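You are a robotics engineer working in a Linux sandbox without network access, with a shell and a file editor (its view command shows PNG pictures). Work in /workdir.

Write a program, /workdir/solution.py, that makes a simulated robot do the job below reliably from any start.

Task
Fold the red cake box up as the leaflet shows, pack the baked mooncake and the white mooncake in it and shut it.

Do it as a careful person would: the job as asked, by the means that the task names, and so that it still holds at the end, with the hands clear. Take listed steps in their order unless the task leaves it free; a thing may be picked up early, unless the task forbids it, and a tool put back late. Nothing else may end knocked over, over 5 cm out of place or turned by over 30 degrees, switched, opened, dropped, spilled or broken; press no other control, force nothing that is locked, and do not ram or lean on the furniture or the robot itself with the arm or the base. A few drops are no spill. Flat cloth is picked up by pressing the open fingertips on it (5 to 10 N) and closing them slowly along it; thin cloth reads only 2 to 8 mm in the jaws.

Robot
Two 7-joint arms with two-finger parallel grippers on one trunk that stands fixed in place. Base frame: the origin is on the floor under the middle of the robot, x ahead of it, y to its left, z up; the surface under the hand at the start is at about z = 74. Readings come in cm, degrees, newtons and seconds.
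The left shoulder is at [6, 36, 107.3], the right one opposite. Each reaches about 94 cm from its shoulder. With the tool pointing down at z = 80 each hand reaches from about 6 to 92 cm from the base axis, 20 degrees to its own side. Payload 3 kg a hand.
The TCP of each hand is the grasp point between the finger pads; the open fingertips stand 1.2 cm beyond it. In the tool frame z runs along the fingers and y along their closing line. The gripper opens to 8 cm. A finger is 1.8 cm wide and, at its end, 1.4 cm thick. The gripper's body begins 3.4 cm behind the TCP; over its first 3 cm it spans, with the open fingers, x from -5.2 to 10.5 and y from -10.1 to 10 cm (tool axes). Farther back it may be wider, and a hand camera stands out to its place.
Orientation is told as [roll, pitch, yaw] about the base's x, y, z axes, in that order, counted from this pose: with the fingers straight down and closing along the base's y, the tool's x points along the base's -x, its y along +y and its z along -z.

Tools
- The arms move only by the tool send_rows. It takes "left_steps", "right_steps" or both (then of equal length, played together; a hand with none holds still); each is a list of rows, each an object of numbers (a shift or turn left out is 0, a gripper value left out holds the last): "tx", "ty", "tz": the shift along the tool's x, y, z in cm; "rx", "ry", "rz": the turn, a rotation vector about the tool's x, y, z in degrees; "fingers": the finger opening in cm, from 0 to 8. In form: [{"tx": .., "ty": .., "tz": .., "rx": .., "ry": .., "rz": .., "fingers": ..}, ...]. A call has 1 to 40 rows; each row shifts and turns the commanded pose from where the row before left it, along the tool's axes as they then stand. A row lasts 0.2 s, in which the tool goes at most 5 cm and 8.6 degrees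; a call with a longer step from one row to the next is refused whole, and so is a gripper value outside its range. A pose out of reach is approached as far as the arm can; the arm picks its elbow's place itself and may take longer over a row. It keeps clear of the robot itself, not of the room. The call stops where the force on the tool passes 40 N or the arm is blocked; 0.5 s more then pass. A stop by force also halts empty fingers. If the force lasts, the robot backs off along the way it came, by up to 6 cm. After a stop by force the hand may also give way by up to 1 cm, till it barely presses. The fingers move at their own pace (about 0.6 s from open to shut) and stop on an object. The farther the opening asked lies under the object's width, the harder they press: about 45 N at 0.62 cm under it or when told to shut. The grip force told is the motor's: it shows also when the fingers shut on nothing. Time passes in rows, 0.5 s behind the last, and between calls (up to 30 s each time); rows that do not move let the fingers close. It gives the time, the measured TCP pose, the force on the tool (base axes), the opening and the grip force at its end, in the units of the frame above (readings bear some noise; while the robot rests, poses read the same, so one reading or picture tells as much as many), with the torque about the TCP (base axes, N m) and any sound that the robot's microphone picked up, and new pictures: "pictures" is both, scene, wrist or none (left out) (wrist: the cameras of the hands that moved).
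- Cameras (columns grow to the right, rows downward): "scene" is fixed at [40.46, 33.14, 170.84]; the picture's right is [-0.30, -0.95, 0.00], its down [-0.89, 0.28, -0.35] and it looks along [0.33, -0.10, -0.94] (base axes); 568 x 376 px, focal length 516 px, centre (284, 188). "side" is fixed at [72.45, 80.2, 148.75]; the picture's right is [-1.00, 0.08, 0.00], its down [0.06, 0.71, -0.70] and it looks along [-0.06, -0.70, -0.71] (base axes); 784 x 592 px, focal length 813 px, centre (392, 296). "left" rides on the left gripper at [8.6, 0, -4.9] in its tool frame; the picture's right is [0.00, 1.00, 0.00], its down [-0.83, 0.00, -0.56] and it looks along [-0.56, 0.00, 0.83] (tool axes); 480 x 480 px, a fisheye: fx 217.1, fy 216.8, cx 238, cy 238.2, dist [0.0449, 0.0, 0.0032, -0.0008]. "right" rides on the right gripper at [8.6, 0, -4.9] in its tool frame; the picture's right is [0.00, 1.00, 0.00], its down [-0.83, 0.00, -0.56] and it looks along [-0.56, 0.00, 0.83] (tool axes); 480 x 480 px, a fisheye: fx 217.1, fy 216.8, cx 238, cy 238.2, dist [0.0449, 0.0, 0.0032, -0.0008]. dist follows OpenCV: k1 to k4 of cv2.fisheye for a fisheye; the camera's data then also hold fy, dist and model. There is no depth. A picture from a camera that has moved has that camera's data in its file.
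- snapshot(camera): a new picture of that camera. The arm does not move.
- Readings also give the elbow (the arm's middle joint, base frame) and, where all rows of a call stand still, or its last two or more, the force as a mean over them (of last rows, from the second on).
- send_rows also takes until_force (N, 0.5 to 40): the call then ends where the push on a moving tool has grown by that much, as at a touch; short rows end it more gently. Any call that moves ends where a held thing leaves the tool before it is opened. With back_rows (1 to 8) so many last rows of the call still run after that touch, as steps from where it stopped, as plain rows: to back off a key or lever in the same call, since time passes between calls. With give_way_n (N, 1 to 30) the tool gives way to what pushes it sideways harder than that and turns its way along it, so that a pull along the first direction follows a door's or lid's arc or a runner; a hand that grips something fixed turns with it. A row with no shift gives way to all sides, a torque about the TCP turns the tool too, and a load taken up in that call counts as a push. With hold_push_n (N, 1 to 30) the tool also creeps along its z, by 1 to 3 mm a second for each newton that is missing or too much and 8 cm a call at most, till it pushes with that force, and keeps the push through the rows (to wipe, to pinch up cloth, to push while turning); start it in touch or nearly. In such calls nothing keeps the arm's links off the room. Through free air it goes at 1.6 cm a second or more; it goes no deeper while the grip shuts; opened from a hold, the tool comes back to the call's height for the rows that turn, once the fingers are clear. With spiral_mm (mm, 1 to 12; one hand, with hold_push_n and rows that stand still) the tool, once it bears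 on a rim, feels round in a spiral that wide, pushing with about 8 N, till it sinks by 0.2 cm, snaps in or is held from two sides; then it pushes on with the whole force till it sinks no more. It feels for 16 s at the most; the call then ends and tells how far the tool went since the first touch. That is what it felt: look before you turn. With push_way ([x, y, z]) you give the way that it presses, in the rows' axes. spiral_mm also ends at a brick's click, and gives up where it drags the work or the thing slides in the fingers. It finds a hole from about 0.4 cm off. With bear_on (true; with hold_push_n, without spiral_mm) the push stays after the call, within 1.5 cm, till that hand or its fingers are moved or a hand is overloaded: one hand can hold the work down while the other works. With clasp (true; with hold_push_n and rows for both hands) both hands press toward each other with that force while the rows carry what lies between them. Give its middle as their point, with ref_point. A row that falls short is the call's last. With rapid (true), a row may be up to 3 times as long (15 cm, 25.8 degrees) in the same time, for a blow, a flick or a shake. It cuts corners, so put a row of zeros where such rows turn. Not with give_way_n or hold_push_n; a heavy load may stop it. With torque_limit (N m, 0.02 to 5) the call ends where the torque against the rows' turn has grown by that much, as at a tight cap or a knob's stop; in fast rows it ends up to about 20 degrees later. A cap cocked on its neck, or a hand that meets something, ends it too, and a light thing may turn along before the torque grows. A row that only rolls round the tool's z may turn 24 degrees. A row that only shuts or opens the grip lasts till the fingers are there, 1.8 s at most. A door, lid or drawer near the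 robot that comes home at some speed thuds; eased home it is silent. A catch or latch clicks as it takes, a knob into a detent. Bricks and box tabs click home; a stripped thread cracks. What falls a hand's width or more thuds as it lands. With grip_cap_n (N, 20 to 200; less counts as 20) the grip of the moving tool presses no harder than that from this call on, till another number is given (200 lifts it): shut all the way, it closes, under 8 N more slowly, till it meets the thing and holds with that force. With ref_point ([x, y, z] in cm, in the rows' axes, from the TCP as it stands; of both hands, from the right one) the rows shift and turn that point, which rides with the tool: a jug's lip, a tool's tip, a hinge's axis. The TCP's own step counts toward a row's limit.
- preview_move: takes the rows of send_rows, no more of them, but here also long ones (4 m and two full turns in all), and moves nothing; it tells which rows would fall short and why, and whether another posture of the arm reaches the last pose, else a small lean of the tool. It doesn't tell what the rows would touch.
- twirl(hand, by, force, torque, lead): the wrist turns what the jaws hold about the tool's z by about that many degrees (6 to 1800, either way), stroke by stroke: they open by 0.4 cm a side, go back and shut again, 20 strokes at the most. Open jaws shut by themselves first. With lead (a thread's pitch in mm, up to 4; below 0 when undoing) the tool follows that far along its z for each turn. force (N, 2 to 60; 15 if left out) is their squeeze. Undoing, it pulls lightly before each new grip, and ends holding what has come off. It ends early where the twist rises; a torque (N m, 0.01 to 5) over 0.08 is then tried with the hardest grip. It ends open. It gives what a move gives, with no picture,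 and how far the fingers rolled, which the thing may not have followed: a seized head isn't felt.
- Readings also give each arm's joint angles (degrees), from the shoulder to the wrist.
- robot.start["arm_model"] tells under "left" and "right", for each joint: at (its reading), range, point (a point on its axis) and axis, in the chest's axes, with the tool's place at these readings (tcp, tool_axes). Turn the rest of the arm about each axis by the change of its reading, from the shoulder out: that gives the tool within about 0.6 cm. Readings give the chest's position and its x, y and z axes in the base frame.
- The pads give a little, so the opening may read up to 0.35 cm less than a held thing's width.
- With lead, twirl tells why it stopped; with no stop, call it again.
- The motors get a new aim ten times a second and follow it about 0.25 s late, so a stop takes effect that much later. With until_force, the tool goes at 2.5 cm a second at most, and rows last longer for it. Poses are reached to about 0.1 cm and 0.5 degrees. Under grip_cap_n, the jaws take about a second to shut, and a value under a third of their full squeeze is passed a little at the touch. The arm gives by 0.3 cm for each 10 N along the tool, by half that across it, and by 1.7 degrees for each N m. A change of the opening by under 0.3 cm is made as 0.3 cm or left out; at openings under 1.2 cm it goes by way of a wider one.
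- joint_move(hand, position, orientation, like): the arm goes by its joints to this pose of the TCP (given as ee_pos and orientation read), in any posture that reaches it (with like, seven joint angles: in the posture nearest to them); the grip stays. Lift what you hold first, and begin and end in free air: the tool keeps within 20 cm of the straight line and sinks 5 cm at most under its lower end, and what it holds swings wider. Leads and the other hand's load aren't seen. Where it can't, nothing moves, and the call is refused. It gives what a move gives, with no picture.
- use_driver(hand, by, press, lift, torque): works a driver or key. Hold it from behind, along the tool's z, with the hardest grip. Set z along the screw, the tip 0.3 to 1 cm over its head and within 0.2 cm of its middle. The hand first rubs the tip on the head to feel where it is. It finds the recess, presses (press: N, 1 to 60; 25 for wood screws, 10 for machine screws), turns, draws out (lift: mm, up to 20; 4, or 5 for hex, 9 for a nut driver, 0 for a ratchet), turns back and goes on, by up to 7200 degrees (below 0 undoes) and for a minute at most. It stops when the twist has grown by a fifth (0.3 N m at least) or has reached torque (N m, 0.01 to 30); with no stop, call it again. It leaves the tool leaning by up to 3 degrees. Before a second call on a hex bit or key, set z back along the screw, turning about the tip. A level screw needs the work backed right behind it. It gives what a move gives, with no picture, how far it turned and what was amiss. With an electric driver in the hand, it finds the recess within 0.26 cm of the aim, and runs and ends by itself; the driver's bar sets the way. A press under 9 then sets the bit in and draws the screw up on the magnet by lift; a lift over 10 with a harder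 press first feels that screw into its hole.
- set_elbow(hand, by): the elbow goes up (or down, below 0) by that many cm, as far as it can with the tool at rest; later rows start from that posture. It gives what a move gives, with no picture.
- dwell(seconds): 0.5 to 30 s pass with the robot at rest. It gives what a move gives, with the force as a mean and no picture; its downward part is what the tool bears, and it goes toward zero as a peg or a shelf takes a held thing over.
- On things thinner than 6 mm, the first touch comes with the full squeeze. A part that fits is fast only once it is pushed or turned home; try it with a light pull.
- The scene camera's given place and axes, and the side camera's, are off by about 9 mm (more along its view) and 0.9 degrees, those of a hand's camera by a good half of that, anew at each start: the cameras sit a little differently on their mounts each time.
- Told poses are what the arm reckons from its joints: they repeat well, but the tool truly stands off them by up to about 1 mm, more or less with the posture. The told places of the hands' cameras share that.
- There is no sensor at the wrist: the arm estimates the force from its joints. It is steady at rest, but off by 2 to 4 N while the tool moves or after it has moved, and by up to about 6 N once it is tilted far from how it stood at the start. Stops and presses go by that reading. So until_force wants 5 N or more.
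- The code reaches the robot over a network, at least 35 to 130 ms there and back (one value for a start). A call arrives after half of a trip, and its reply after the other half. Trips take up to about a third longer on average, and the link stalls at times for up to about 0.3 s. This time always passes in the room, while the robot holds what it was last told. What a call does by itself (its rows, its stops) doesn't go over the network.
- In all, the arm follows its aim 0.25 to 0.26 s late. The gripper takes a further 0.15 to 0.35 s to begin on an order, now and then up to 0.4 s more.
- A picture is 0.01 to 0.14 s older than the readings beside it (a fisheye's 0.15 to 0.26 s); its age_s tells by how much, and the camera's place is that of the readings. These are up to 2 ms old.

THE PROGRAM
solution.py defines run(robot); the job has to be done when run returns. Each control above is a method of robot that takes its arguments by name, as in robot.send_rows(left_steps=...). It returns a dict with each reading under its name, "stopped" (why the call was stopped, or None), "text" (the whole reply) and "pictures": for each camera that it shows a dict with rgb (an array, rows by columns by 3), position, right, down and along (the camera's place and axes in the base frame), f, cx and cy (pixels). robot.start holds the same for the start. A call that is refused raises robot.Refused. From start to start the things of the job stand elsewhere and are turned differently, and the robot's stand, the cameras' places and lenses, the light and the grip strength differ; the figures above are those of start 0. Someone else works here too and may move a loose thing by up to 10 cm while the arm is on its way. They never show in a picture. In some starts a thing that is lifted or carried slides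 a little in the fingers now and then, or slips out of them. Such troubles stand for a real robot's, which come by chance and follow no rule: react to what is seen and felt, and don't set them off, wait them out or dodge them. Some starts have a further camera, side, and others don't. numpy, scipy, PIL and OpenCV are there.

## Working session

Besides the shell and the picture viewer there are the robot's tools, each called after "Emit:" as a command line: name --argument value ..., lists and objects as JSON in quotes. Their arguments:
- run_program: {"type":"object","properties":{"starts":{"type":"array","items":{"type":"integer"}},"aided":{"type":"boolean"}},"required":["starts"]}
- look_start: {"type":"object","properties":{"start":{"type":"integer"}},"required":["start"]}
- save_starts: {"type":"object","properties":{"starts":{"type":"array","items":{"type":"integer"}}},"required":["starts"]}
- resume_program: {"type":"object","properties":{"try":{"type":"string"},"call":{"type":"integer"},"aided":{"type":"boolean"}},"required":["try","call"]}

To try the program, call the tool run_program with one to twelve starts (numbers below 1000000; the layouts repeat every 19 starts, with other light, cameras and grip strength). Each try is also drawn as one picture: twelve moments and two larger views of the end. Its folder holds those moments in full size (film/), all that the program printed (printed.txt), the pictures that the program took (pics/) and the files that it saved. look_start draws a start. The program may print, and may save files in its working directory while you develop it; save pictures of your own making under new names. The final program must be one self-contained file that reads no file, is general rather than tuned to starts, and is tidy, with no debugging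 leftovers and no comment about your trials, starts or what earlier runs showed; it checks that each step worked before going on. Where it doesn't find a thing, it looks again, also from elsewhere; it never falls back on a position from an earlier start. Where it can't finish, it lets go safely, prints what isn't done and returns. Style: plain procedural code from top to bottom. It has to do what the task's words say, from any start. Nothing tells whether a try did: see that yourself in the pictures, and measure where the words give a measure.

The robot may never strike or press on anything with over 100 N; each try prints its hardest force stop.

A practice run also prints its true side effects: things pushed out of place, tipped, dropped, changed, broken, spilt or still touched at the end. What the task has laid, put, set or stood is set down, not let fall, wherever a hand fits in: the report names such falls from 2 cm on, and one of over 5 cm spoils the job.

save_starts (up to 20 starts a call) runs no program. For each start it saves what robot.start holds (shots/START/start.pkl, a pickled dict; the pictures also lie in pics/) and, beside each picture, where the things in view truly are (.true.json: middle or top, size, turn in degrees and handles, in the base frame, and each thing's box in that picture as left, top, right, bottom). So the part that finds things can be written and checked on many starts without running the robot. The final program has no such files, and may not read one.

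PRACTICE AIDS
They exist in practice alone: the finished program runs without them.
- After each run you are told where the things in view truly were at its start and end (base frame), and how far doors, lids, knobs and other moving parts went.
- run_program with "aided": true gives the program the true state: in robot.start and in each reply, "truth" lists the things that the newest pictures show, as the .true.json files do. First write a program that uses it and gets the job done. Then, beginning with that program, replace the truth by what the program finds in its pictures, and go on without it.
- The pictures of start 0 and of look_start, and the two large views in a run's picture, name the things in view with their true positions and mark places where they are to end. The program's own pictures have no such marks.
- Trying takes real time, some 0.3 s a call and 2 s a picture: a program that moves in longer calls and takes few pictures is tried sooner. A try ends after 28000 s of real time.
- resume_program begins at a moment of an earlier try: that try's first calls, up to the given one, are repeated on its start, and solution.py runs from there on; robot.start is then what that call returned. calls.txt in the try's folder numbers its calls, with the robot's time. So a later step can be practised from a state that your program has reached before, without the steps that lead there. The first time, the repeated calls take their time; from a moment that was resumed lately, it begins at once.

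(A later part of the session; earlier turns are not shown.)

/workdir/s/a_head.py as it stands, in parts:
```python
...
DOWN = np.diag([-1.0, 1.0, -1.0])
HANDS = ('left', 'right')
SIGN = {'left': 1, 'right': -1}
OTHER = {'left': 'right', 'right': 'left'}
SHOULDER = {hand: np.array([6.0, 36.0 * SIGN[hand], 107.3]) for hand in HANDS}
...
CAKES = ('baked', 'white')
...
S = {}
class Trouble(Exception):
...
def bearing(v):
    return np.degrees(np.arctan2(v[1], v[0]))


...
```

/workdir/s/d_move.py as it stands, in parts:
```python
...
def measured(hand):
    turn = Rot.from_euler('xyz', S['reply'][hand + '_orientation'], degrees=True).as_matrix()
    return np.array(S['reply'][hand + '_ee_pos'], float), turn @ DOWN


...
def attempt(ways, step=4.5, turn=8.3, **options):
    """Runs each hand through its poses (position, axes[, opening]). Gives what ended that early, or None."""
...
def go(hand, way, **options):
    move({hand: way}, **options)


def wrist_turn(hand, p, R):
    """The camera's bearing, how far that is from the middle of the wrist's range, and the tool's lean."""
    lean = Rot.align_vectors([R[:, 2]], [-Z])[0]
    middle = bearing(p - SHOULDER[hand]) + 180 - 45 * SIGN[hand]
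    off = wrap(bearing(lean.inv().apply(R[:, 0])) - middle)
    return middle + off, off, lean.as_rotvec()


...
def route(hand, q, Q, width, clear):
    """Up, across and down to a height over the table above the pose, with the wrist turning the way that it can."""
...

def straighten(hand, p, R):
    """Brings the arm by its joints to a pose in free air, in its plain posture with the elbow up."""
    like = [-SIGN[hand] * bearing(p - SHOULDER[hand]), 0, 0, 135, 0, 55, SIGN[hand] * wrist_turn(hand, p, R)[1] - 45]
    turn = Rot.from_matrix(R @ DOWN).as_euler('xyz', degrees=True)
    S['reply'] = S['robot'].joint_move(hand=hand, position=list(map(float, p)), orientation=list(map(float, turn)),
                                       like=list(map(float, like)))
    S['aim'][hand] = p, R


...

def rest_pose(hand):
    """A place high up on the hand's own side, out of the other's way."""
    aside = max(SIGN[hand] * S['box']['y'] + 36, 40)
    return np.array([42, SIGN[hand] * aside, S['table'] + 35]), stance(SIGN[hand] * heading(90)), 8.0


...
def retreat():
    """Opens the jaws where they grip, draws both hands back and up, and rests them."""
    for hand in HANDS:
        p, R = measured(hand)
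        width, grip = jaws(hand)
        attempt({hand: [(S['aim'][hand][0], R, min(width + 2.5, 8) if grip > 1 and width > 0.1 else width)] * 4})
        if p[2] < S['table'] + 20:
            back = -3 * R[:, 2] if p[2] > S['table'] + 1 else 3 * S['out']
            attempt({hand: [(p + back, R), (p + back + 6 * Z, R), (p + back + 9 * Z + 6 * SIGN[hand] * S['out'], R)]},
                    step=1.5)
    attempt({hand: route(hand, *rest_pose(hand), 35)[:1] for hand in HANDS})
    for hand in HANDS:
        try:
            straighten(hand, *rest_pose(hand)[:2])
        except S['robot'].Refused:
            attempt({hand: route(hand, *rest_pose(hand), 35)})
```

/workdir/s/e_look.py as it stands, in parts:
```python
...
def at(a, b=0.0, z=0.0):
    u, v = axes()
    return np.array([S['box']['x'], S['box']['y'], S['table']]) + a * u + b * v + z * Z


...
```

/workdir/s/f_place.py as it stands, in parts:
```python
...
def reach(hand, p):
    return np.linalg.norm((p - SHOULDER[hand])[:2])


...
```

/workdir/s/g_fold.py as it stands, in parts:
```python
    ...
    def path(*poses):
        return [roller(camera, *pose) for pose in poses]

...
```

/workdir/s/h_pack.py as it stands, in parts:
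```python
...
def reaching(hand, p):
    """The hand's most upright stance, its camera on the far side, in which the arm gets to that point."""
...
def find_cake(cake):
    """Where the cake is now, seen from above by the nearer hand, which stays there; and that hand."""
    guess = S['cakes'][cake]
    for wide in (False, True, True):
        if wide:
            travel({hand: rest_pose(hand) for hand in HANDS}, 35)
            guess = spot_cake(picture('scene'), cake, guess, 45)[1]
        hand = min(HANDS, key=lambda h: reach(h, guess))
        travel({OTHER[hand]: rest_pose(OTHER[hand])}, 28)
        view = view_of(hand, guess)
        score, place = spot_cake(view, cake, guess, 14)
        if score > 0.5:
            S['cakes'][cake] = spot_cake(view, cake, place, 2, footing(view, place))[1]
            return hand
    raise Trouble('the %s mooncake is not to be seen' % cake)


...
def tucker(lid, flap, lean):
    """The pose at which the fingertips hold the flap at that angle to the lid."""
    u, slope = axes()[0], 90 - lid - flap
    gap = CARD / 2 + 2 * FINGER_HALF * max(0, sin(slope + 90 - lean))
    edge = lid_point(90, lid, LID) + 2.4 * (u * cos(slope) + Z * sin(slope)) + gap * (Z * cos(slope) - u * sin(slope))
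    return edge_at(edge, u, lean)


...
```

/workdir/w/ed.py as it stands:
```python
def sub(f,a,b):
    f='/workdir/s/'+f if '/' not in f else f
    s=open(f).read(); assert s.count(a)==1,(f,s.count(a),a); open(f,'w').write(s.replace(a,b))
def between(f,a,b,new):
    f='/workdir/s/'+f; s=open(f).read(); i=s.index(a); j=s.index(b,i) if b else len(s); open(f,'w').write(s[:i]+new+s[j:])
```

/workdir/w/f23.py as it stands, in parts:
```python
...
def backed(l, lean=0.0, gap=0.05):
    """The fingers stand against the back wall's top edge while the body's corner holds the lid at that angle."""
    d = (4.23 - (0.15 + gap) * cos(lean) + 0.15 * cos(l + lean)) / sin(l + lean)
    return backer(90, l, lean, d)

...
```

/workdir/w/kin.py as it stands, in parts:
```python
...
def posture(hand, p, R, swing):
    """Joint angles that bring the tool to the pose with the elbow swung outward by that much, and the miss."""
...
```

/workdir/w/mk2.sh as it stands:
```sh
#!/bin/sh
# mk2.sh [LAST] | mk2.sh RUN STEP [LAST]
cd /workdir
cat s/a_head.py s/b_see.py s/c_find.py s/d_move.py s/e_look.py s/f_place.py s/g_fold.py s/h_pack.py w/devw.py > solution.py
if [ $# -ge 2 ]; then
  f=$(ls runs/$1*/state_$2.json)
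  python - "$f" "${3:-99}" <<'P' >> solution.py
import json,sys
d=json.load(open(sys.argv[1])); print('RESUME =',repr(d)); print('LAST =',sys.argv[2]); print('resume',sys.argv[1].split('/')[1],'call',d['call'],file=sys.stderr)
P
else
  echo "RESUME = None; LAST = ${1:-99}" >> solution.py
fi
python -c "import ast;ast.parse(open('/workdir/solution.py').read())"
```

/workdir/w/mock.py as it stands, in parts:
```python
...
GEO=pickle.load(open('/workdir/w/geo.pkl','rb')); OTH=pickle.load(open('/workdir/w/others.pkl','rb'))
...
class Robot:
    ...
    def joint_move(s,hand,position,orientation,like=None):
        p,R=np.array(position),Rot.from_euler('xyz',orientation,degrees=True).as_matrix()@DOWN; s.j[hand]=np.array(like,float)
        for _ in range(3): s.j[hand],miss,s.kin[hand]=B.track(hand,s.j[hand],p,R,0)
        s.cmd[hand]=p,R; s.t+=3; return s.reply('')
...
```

```bash
cd /workdir; python - <<'P'
import sys,pickle; sys.argv=['x']; 
exec(open('/workdir/w/mock.py').read().split("if __name__")[0])
S.update(table=74.,box=dict(x=0,y=0,yaw=0))
for l,f in ((67,108),(71,106),(75,103)): print(np.round(backed(l,-6)[0]-at(0),2),np.round(tucker(l,f,22)[0]-at(0),2))
for i in range(19):
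    T=GEO[i]['T']; print(i,end=': ')
    for c in CAKES:
        p=np.array(T[c+' mooncake']['centre']); print(' '.join('%s%.0f/%d'%(h[0],reach(h,p),reaching(h,p+.55*Z)[1]) for h in HANDS),end=' | ')
    print(end='\n' if i%3==2 else '  ')
P
echo; cat w/f23.py | sed -n 1,30p | cut -c1-200
```

```text
[-7.94  0.    2.95] [6.28 0.   8.18]
[-7.97  0.    2.59] [6.5  0.   7.37]
[-8.01  0.    2.26] [6.71 0.   6.54]
0: l83/14 r111/42 | l75/0 r103/42 |   1: l98/42 r86/22 | l89/42 r81/6 |   2: l87/30 r94/42 | l90/42 r89/42 | 
3: l79/0 r109/42 | l80/2 r103/42 |   4: l98/42 r83/12 | l102/42 r80/2 |   5: l96/42 r86/26 | l92/42 r89/42 | 
6: l96/42 r85/22 | l92/42 r89/40 |   7: l93/42 r88/34 | l84/18 r85/20 |   8: l89/42 r92/42 | l89/42 r86/22 | 
9: l90/42 r87/26 | l90/42 r80/2 |   10: l71/0 r101/42 | l73/0 r109/42 |   11: l82/10 r87/28 | l88/32 r85/18 | 
12: l74/0 r106/42 | l77/0 r101/42 |   13: l108/42 r84/18 | l100/42 r76/0 |   14: l105/42 r83/10 | l103/42 r87/28 | 
15: l101/42 r89/42 | l103/42 r85/20 |   16: l79/0 r104/42 | l79/0 r110/42 |   17: l101/42 r82/8 | l98/42 r85/22 | 
18: l94/42 r87/30 | l89/42 r89/40 |   

def nudge(out, a, z, lean, across=0.0):
    R = stance(out, out, lean)
    return at(a, across, z) - TIP * R[:, 2] + FINGER_HALF * R[:, 0], R

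def lid_pose(b, l, lean, d):
    c, u, v = S['box']
    return pusher(at(-FLOOR_U - WALL * cos(b), 0, 0.15 + WALL * sin(b)), -u, d, b + l, lean, 0)

def peg(end, side, angle, R, radius=3.3):
    c, u, v = S['box']
    along, normal = end * u * cos(angle) - side * v * sin(angle), end * u * sin(angle) + side * v * cos(angle)
    gap = CARD / 2 + FINGER_HALF * abs(normal @ u) + 1.8 * abs(normal @ v)
    return at(end * EAR_U, side * FLOOR_V, 3.0) + radius * along + gap * normal - TIP * R[:, 2], R


def flap_pose(l, f, lean=48, r=2.8):
    c, u, v = S['box']
    hinge = np.array([-FLOOR_U + 12.29 * sin(l), 4.97 + 12.29 * cos(l)])
    a = 90 - l - f
    edge = hinge + r * np.array([cos(a), sin(a)]) + (0.15 + 2 * FINGER_HALF * max(0, sin(a + 90 - lean))) * np.array([-sin(a), cos(a)])
    return nudge(u, *edge, lean)


def lift_pose(b, l, lean=48, f=50):
    c, u, v = S['box']
    hinge = at(-FLOOR_U - WALL * cos(b) - 12.29 * cos(b + l), 0, 0.15 + WALL * sin(b) + 12.29 * sin(b + l))
    return pusher(hinge, -u, 2.0, b + l + f, lean, 0)
```

```bash
cd /workdir; python - <<'P'
import sys; sys.path.insert(0,'/workdir/w')
from ed import *
d='d_move.py'
between(d,"def straighten(","def rest_pose",'''def twist(hand):
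    """How far the upper arm or the forearm is rolled out of the plain posture."""
    return np.abs(S['reply'][hand + '_joint angles'])[[2, 4]].max()


def straighten(hand, p, R):
    """Brings the arm by its joints to a pose in free air, in its plain posture with the elbow up, if it can."""
    like = [-SIGN[hand] * bearing(p - SHOULDER[hand]), 0, 0, 135, 0, 55, SIGN[hand] * wrist_turn(hand, p, R)[1] - 45]
    turn = Rot.from_matrix(R @ DOWN).as_euler('xyz', degrees=True)
    try:
        S['reply'] = S['robot'].joint_move(hand=hand, position=list(map(float, p)), like=list(map(float, like)),
                                           orientation=list(map(float, turn)))
        S['aim'][hand] = measured(hand)
    except S['robot'].Refused:
        pass


def travel(goals, clear=10.0):
    """Brings hands to their poses (position, axes, opening) over the things, feeling for the last of the way down."""
    high = clear > 25
    if len(goals) > 1 or high:
        attempt({hand: route(hand, *goal, clear)[:1] for hand, goal in goals.items()})
    for hand in sorted(goals, key=lambda h: -np.linalg.norm((goals[h][0] - S['aim'][OTHER[h]][0])[:2])):
        for tries_left in (2, 1, 0):
            if high and (twist(hand) > 75 or tries_left < 2):
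                straighten(hand, *goals[hand][:2])
            way = route(hand, *goals[hand], clear)
            fault = attempt({hand: way + way[-1:] * 2})
            if not fault:
                break
            if S['reply']['stopped'] or not tries_left:
                raise Trouble(fault)
        S['aim'][hand] = measured(hand)
        if way[-1][0][2] > goals[hand][0][2] + 0.1 or not np.allclose(way[-1][1], goals[hand][1]):
            go(hand, [goals[hand]], until_force=12)
        if high and twist(hand) > 30:
            straighten(hand, *goals[hand][:2])


''')
between(d,"""    for hand in HANDS:
        try:
            straighten(hand, *rest_pose""",None,'''    for hand in HANDS:
        straighten(hand, *rest_pose(hand)[:2])
        attempt({hand: route(hand, *rest_pose(hand), 35)})
''')
sub('h_pack.py',"key=lambda h: reach(h, guess))","key=lambda h: reach(h, guess) - 0.7 * SIGN[h])")
P
python w/mock.py 3 6 0 12 | cut -c1-200; sh w/mk2.sh
```

```text
0.3 s33 [joint 0.2 lj6 let_go:184<roll_front] [j5 162.5 l let_go:184<roll_front] [miss -7.1 l overlook:28<look]
0.4 s14 [joint 2.5 lj4 come_in:21<crease_right] [j5 129.4 l come_in:22<crease_right]
0.5 s33 [arm 2.8 l6/bulge fold_flap:231] [j5 128.7 l come_in:22<fold_flap]
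0.6 s33 [joint 0.0 lj6 raise_back:266] [j5 158.3 l overlook:28<look] [miss -5.8 l overlook:28<look]
12.3 s35 [joint 0.0 lj6 roll:183<roll_front] [j5 163.4 l let_go:184<roll_front] [miss -7.1 l overlook:28<look]
12.4 s16 [joint 2.0 lj4 come_in:21<overfold] [j5 129.8 l come_in:22<crease_right]
12.5 s35 [arm 2.8 l6/bulge fold_flap:231] [j5 129.0 l come_in:22<fold_flap]
12.6 s35 [joint 0.1 lj4 raise_back:266] [j5 156.9 l overlook:28<look] [miss -5.8 l overlook:28<look]
```

Emit:
run_program --starts '[13,0,7,2]' --aided true

```text
start 13: the program ran to its end; ended at 1151 s after 529 calls; force stops 1, the hardest at 40 N; side effects: none; picture: runs/047_start13/film.png
truly, at the start (base frame, cm): red cake box middle [49.4, -31.2, 74.1], turned 94.0 degrees; baked mooncake middle [90.2, -31.5, 76.1], turned 7.0 degrees; red cake box inside top [49.2, -31.2, 74.3], turned 94.0 degrees; white mooncake middle [81.4, -29.5, 76.1], turned 7.0 degrees; red cake box back wall middle [40.3, -31.8, 74.1], turned to -0.0 degrees (shut 90.0, open 0.0); red cake box lid middle [31.8, -32.4, 74.1], turned to -0.0 degrees (shut 90.0, open 0.0); red cake box left lid wing middle [32.2, -42.4, 74.1], turned to 0.0 degrees (shut 90.0, open 0.0); red cake box left back ear middle [41.2, -42.8, 74.1], turned to 0.0 degrees (shut 90.0, open 0.0); red cake box lid flap middle [23.7, -33.0, 74.1], turned to 0.0 degrees (shut 90.0, open 0.0); red cake box right lid wing middle [30.8, -22.5, 74.1], turned to 0.0 degrees (shut 90.0, open 0.0); red cake box left side middle [50.2, -42.2, 74.1], turned to 0.0 degrees (shut 90.0, open 0.0); red cake box right back ear middle [39.6, -20.8, 74.1], turned to 0.0 degrees (shut 90.0, open 0.0); red cake box right side middle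 [48.6, -20.1, 74.1], turned to 0.0 degrees (shut 90.0, open 0.0); red cake box front wall middle [58.4, -30.5, 74.1], turned to -0.0 degrees (shut 90.0, open 0.0); red cake box left front ear middle [59.4, -41.5, 74.1], turned to -0.0 degrees (shut 90.0, open 0.0); red cake box wall top middle [61.2, -30.3, 74.1], turned to -0.0 degrees (shut 90.0, open 0.0)
truly, at the end (base frame, cm): red cake box middle [53.2, -21.2, 74.1], turned -1.0 degrees; baked mooncake middle [49.7, -20.9, 75.6], turned 11.0 degrees; red cake box inside top [53.2, -21.0, 74.3], turned -1.0 degrees; white mooncake middle [57.3, -21.1, 75.6], turned 1.0 degrees; cake box leaflet middle [56.8, -61.5, 87.3], turned -162.0 degrees; red cake box wall top middle [53.0, -27.5, 79.0], turned to 82.9 degrees (shut 90.0, open 0.0); red cake box left front ear middle [47.3, -27.4, 76.5], turned to 89.6 degrees (shut 90.0, open 0.0); red cake box front wall middle [53.0, -27.8, 76.6], turned to 89.4 degrees (shut 90.0, open 0.0)
truly, parts that move: red cake box back wall turns from 90 (shut) to 0 (open) degrees: -0 at the start, -0 to 90.5 on the way, 49.2 at the end; red cake box lid turns from 90 (shut) to 0 (open) degrees: -0 at the start, -1.2 to 91.8 on the way, 47.5 at the end; red cake box left lid wing turns from 90 (shut) to 0 (open) degrees: 0 at the start, 0 to 172 on the way, 89.8 at the end; red cake box left back ear turns from 90 (shut) to 0 (open) degrees: 0 at the start, -24.2 to 90.1 on the way, 87.7 at the end; red cake box lid flap turns from 90 (shut) to 0 (open) degrees: 0 at the start, -67.1 to 106.9 on the way, -10 at the end; red cake box right lid wing turns from 90 (shut) to 0 (open) degrees: 0 at the start, 0 to 162.1 on the way, 86.1 at the end; red cake box left side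 turns from 90 (shut) to 0 (open) degrees: 0 at the start, 0 to 145.6 on the way, 90.9 at the end; red cake box right back ear turns from 90 (shut) to 0 (open) degrees: 0 at the start, -20.3 to 90.1 on the way, 87.1 at the end
Not done: shutting the lid (stopped in row 3 (left hand): the force on the tool passed its limit at 40 N (the readings are from after the stop); the commanded pose is now the measured one).
troubles ['408:the lid does not stay shut', '451:the box does not look as it should', '519:stopped in row 3 (left hand): the force on the tool passed i'] calls 529 clock 1151

start 0: the program ran to its end; ended at 976 s after 429 calls; force stops 0; side effects: baked cake was dropped, not set down; baked mooncake was let fall 7 cm into its place; picture: runs/047_start0/film.png
truly, at the start (base frame, cm): red cake box middle [63.1, 10.4, 74.1], turned 142.0 degrees; baked mooncake middle [89.4, 37.1, 76.1], turned 36.0 degrees; red cake box inside top [63.0, 10.3, 74.3], turned 142.0 degrees; white mooncake middle [80.7, 34.6, 76.1], turned 36.0 degrees; red cake box lid middle [52.3, -3.5, 74.1], turned to -0.0 degrees (shut 90.0, open 0.0); red cake box lid flap middle [47.3, -9.9, 74.1], turned to 0.0 degrees (shut 90.0, open 0.0); red cake box right lid wing middle [44.2, 2.4, 74.1], turned to 0.0 degrees (shut 90.0, open 0.0); red cake box back wall middle [57.6, 3.2, 74.1], turned to -0.0 degrees (shut 90.0, open 0.0); red cake box left lid wing middle [60.0, -9.9, 74.1], turned to 0.0 degrees (shut 90.0, open 0.0); red cake box right back ear middle [48.9, 10.1, 74.1], turned to 0.0 degrees (shut 90.0, open 0.0); red cake box left back ear middle [66.3, -3.5, 74.1], turned to 0.0 degrees (shut 90.0, open 0.0); red cake box right side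 middle [54.4, 17.2, 74.1], turned to 0.0 degrees (shut 90.0, open 0.0); red cake box left side middle [71.9, 3.6, 74.1], turned to 0.0 degrees (shut 90.0, open 0.0); red cake box right front ear middle [60.1, 24.5, 74.1], turned to -0.0 degrees (shut 90.0, open 0.0); red cake box front wall middle [68.7, 17.6, 74.1], turned to -0.0 degrees (shut 90.0, open 0.0); red cake box wall top middle [70.4, 19.7, 74.1], turned to -0.0 degrees (shut 90.0, open 0.0)
truly, at the end (base frame, cm): red cake box middle [53.5, 23.7, 74.1], turned 45.0 degrees; baked mooncake middle [50.8, 21.4, 75.6], turned 82.0 degrees; red cake box inside top [53.4, 23.8, 74.3], turned 45.0 degrees; white mooncake middle [80.7, 34.6, 76.1], turned 36.0 degrees; red cake box lid flap middle [37.5, 39.7, 83.7], turned to 42.6 degrees (shut 90.0, open 0.0); red cake box right lid wing middle [48.2, 40.8, 80.8], turned to 86.2 degrees (shut 90.0, open 0.0); red cake box lid middle [41.9, 35.3, 79.1], turned to -1.5 degrees (shut 90.0, open 0.0); red cake box left lid wing middle [36.5, 29.2, 80.8], turned to 89.7 degrees (shut 90.0, open 0.0); red cake box right back ear middle [53.1, 32.5, 76.5], turned to 84.9 degrees (shut 90.0, open 0.0)
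truly, parts that move: red cake box lid turns from 90 (shut) to 0 (open) degrees: -0 at the start, -1.5 to 1.3 on the way, -1.5 at the end; red cake box lid flap turns from 90 (shut) to 0 (open) degrees: 0 at the start, 0 to 43.4 on the way, 42.6 at the end; red cake box right lid wing turns from 90 (shut) to 0 (open) degrees: 0 at the start, 0 to 161.2 on the way, 86.2 at the end; red cake box back wall turns from 90 (shut) to 0 (open) degrees: -0 at the start, -0 to 32.1 on the way, 27.8 at the end; red cake box left lid wing turns from 90 (shut) to 0 (open) degrees: 0 at the start, 0 to 172 on the way, 89.7 at the end; red cake box right back ear turns from 90 (shut) to 0 (open) degrees: 0 at the start, -19.7 to 85.6 on the way, 84.9 at the end; red cake box left back ear turns from 90 (shut) to 0 (open) degrees: 0 at the start, -17 to 87 on the way, 86.8 at the end; red cake box right side turns from 90 (shut) to 0 (open) degrees: 0 at the start, 0 to 143.8 on the way, 90.3 at the end
Not done: packing the baked mooncake, packing the white mooncake, shutting the lid (a hand fell short).
troubles ['350:a hand fell short', '376:stopped in row 22 (left hand): the held thing left the tool;', '401:a hand fell short', '420:a hand fell short'] calls 429 clock 976

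start 7: the program ran to its end; ended at 939 s after 403 calls; force stops 0; side effects: none; picture: runs/047_start7/film.png
truly, at the start (base frame, cm): red cake box middle [52.7, 6.2, 74.1], turned 80.0 degrees; baked mooncake middle [88.5, -6.2, 76.1], turned -31.0 degrees; red cake box inside top [52.5, 6.2, 74.3], turned 80.0 degrees; white mooncake middle [82.8, 0.8, 76.1], turned -31.0 degrees; cake box leaflet middle [57.8, -31.5, 87.3], turned -177.0 degrees; red cake box right back ear middle [45.8, 18.7, 74.1], turned to 0.0 degrees (shut 90.0, open 0.0); red cake box right lid wing middle [36.9, 19.3, 74.1], turned to 0.0 degrees (shut 90.0, open 0.0); red cake box right side middle [54.7, 17.1, 74.1], turned to -0.0 degrees (shut 90.0, open 0.0); red cake box left front ear middle [59.8, -6.3, 74.1], turned to -0.0 degrees (shut 90.0, open 0.0); red cake box back wall middle [43.7, 7.9, 74.1], turned to -0.0 degrees (shut 90.0, open 0.0); red cake box left side middle [50.7, -4.7, 74.1], turned to -0.0 degrees (shut 90.0, open 0.0); red cake box lid middle [35.3, 9.4, 74.1], turned to -0.0 degrees (shut 90.0, open 0.0); red cake box right front ear middle [63.8, 15.4, 74.1], turned to -0.0 degrees (shut 90.0, open 0.0); red cake box lid flap middle [27.4, 10.9, 74.1], turned to -0.0 degrees (shut 90.0, open 0.0); red cake box left back ear middle [41.8, -3.0, 74.1], turned to 0.0 degrees (shut 90.0, open 0.0); red cake box wall top middle [64.3, 4.1, 74.1], turned to -0.0 degrees (shut 90.0, open 0.0)
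truly, at the end (base frame, cm): red cake box middle [52.6, 9.9, 74.1], turned -1.0 degrees; baked mooncake middle [49.1, 10.1, 75.6], turned -46.0 degrees; red cake box inside top [52.6, 10.1, 74.3], turned -1.0 degrees; white mooncake middle [56.4, 10.1, 75.6], turned -11.0 degrees; cake box leaflet middle [57.8, -31.5, 87.3], turned -177.0 degrees; red cake box left back ear middle [46.8, 16.3, 76.5], turned to 89.5 degrees (shut 90.0, open 0.0); red cake box back wall middle [52.7, 16.7, 76.6], turned to 87.4 degrees (shut 90.0, open 0.0)
truly, parts that move: red cake box right back ear turns from 90 (shut) to 0 (open) degrees: 0 at the start, -19.3 to 90.1 on the way, 89.5 at the end; red cake box right lid wing turns from 90 (shut) to 0 (open) degrees: 0 at the start, 0 to 169.4 on the way, 88.1 at the end; red cake box right side turns from 90 (shut) to 0 (open) degrees: -0 at the start, -0 to 143.6 on the way, 90.8 at the end; red cake box left front ear turns from 90 (shut) to 0 (open) degrees: -0 at the start, -24.7 to 109.7 on the way, 89.6 at the end; red cake box back wall turns from 90 (shut) to 0 (open) degrees: -0 at the start, -0 to 90.5 on the way, 87.4 at the end; red cake box left side turns from 90 (shut) to 0 (open) degrees: -0 at the start, -0 to 145.7 on the way, 91 at the end; red cake box lid turns from 90 (shut) to 0 (open) degrees: -0 at the start, -1.2 to 93.6 on the way, 93.6 at the end; red cake box right front ear turns from 90 (shut) to 0 (open) degrees: -0 at the start, -19.3 to 115.3 on the way, 89.6 at the end
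The box is folded, packed and shut.
troubles None calls 403 clock 939

start 2: the program ran to its end; ended at 910 s after 417 calls; force stops 0; side effects: none; picture: runs/047_start2/film.png
truly, at the start (base frame, cm): red cake box middle [63.2, -2.5, 74.1], turned 62.0 degrees; baked mooncake middle [88.7, 8.4, 76.1], turned 104.0 degrees; red cake box inside top [63.1, -2.4, 74.3], turned 62.0 degrees; white mooncake middle [87.9, -0.5, 76.1], turned 104.0 degrees; cake box leaflet middle [55.3, -30.1, 87.3], turned 179.0 degrees; red cake box right lid wing middle [52.0, 14.6, 74.1], turned to 0.0 degrees (shut 90.0, open 0.0); red cake box right back ear middle [60.3, 11.5, 74.1], turned to 0.0 degrees (shut 90.0, open 0.0); red cake box lid middle [47.6, 5.7, 74.1], turned to -0.0 degrees (shut 90.0, open 0.0); red cake box left side middle [58.1, -12.3, 74.1], turned to 0.0 degrees (shut 90.0, open 0.0); red cake box right side middle [68.3, 7.3, 74.1], turned to 0.0 degrees (shut 90.0, open 0.0); red cake box lid flap middle [40.4, 9.4, 74.1], turned to 0.0 degrees (shut 90.0, open 0.0); red cake box left front ear middle [66.3, -16.6, 74.1], turned to -0.0 degrees (shut 90.0, open 0.0); red cake box back wall middle [55.2, 1.7, 74.1], turned to -0.0 degrees (shut 90.0, open 0.0); red cake box left back ear middle [50.1, -8.1, 74.1], turned to 0.0 degrees (shut 90.0, open 0.0); red cake box left lid wing middle [42.7, -3.1, 74.1], turned to 0.0 degrees (shut 90.0, open 0.0); red cake box right front ear middle [76.5, 3.0, 74.1], turned to -0.0 degrees (shut 90.0, open 0.0)
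truly, at the end (base frame, cm): red cake box middle [52.6, 10.3, 74.1], turned 0.0 degrees; baked mooncake middle [49.2, 10.4, 75.6], turned 128.0 degrees; red cake box inside top [52.6, 10.4, 74.3], turned 0.0 degrees; white mooncake middle [87.9, -0.5, 76.1], turned 104.0 degrees; red cake box lid flap middle [52.5, 31.1, 86.1], turned to 45.7 degrees (shut 90.0, open 0.0); cake box leaflet middle [55.3, -30.1, 87.3], turned 179.0 degrees; red cake box left lid wing middle [44.3, 25.0, 82.2], turned to 89.2 degrees (shut 90.0, open 0.0); red cake box lid middle [52.5, 25.8, 80.5], turned to 0.5 degrees (shut 90.0, open 0.0); red cake box right lid wing middle [60.8, 25.1, 82.2], turned to 87.6 degrees (shut 90.0, open 0.0); red cake box left back ear middle [46.6, 16.7, 76.5], turned to 86.7 degrees (shut 90.0, open 0.0); red cake box back wall middle [52.5, 18.9, 75.6], turned to 35.4 degrees (shut 90.0, open 0.0)
truly, parts that move: red cake box right lid wing turns from 90 (shut) to 0 (open) degrees: 0 at the start, 0 to 167.7 on the way, 87.6 at the end; red cake box right back ear turns from 90 (shut) to 0 (open) degrees: 0 at the start, -21 to 86.9 on the way, 86.4 at the end; red cake box lid turns from 90 (shut) to 0 (open) degrees: -0 at the start, -1.4 to 1.4 on the way, 0.5 at the end; red cake box left side turns from 90 (shut) to 0 (open) degrees: 0 at the start, 0 to 146.2 on the way, 90.8 at the end; red cake box right side turns from 90 (shut) to 0 (open) degrees: 0 at the start, 0 to 144.2 on the way, 90.6 at the end; red cake box lid flap turns from 90 (shut) to 0 (open) degrees: 0 at the start, 0 to 46.3 on the way, 45.7 at the end; red cake box left front ear turns from 90 (shut) to 0 (open) degrees: -0 at the start, -26.1 to 110 on the way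, 89.6 at the end; red cake box back wall turns from 90 (shut) to 0 (open) degrees: -0 at the start, -0 to 35.6 on the way, 35.4 at the end
Not done: packing the white mooncake, shutting the lid (a hand fell short).
troubles ['368:a hand fell short', '388:a hand fell short', '408:a hand fell short'] calls 417 clock 910
```

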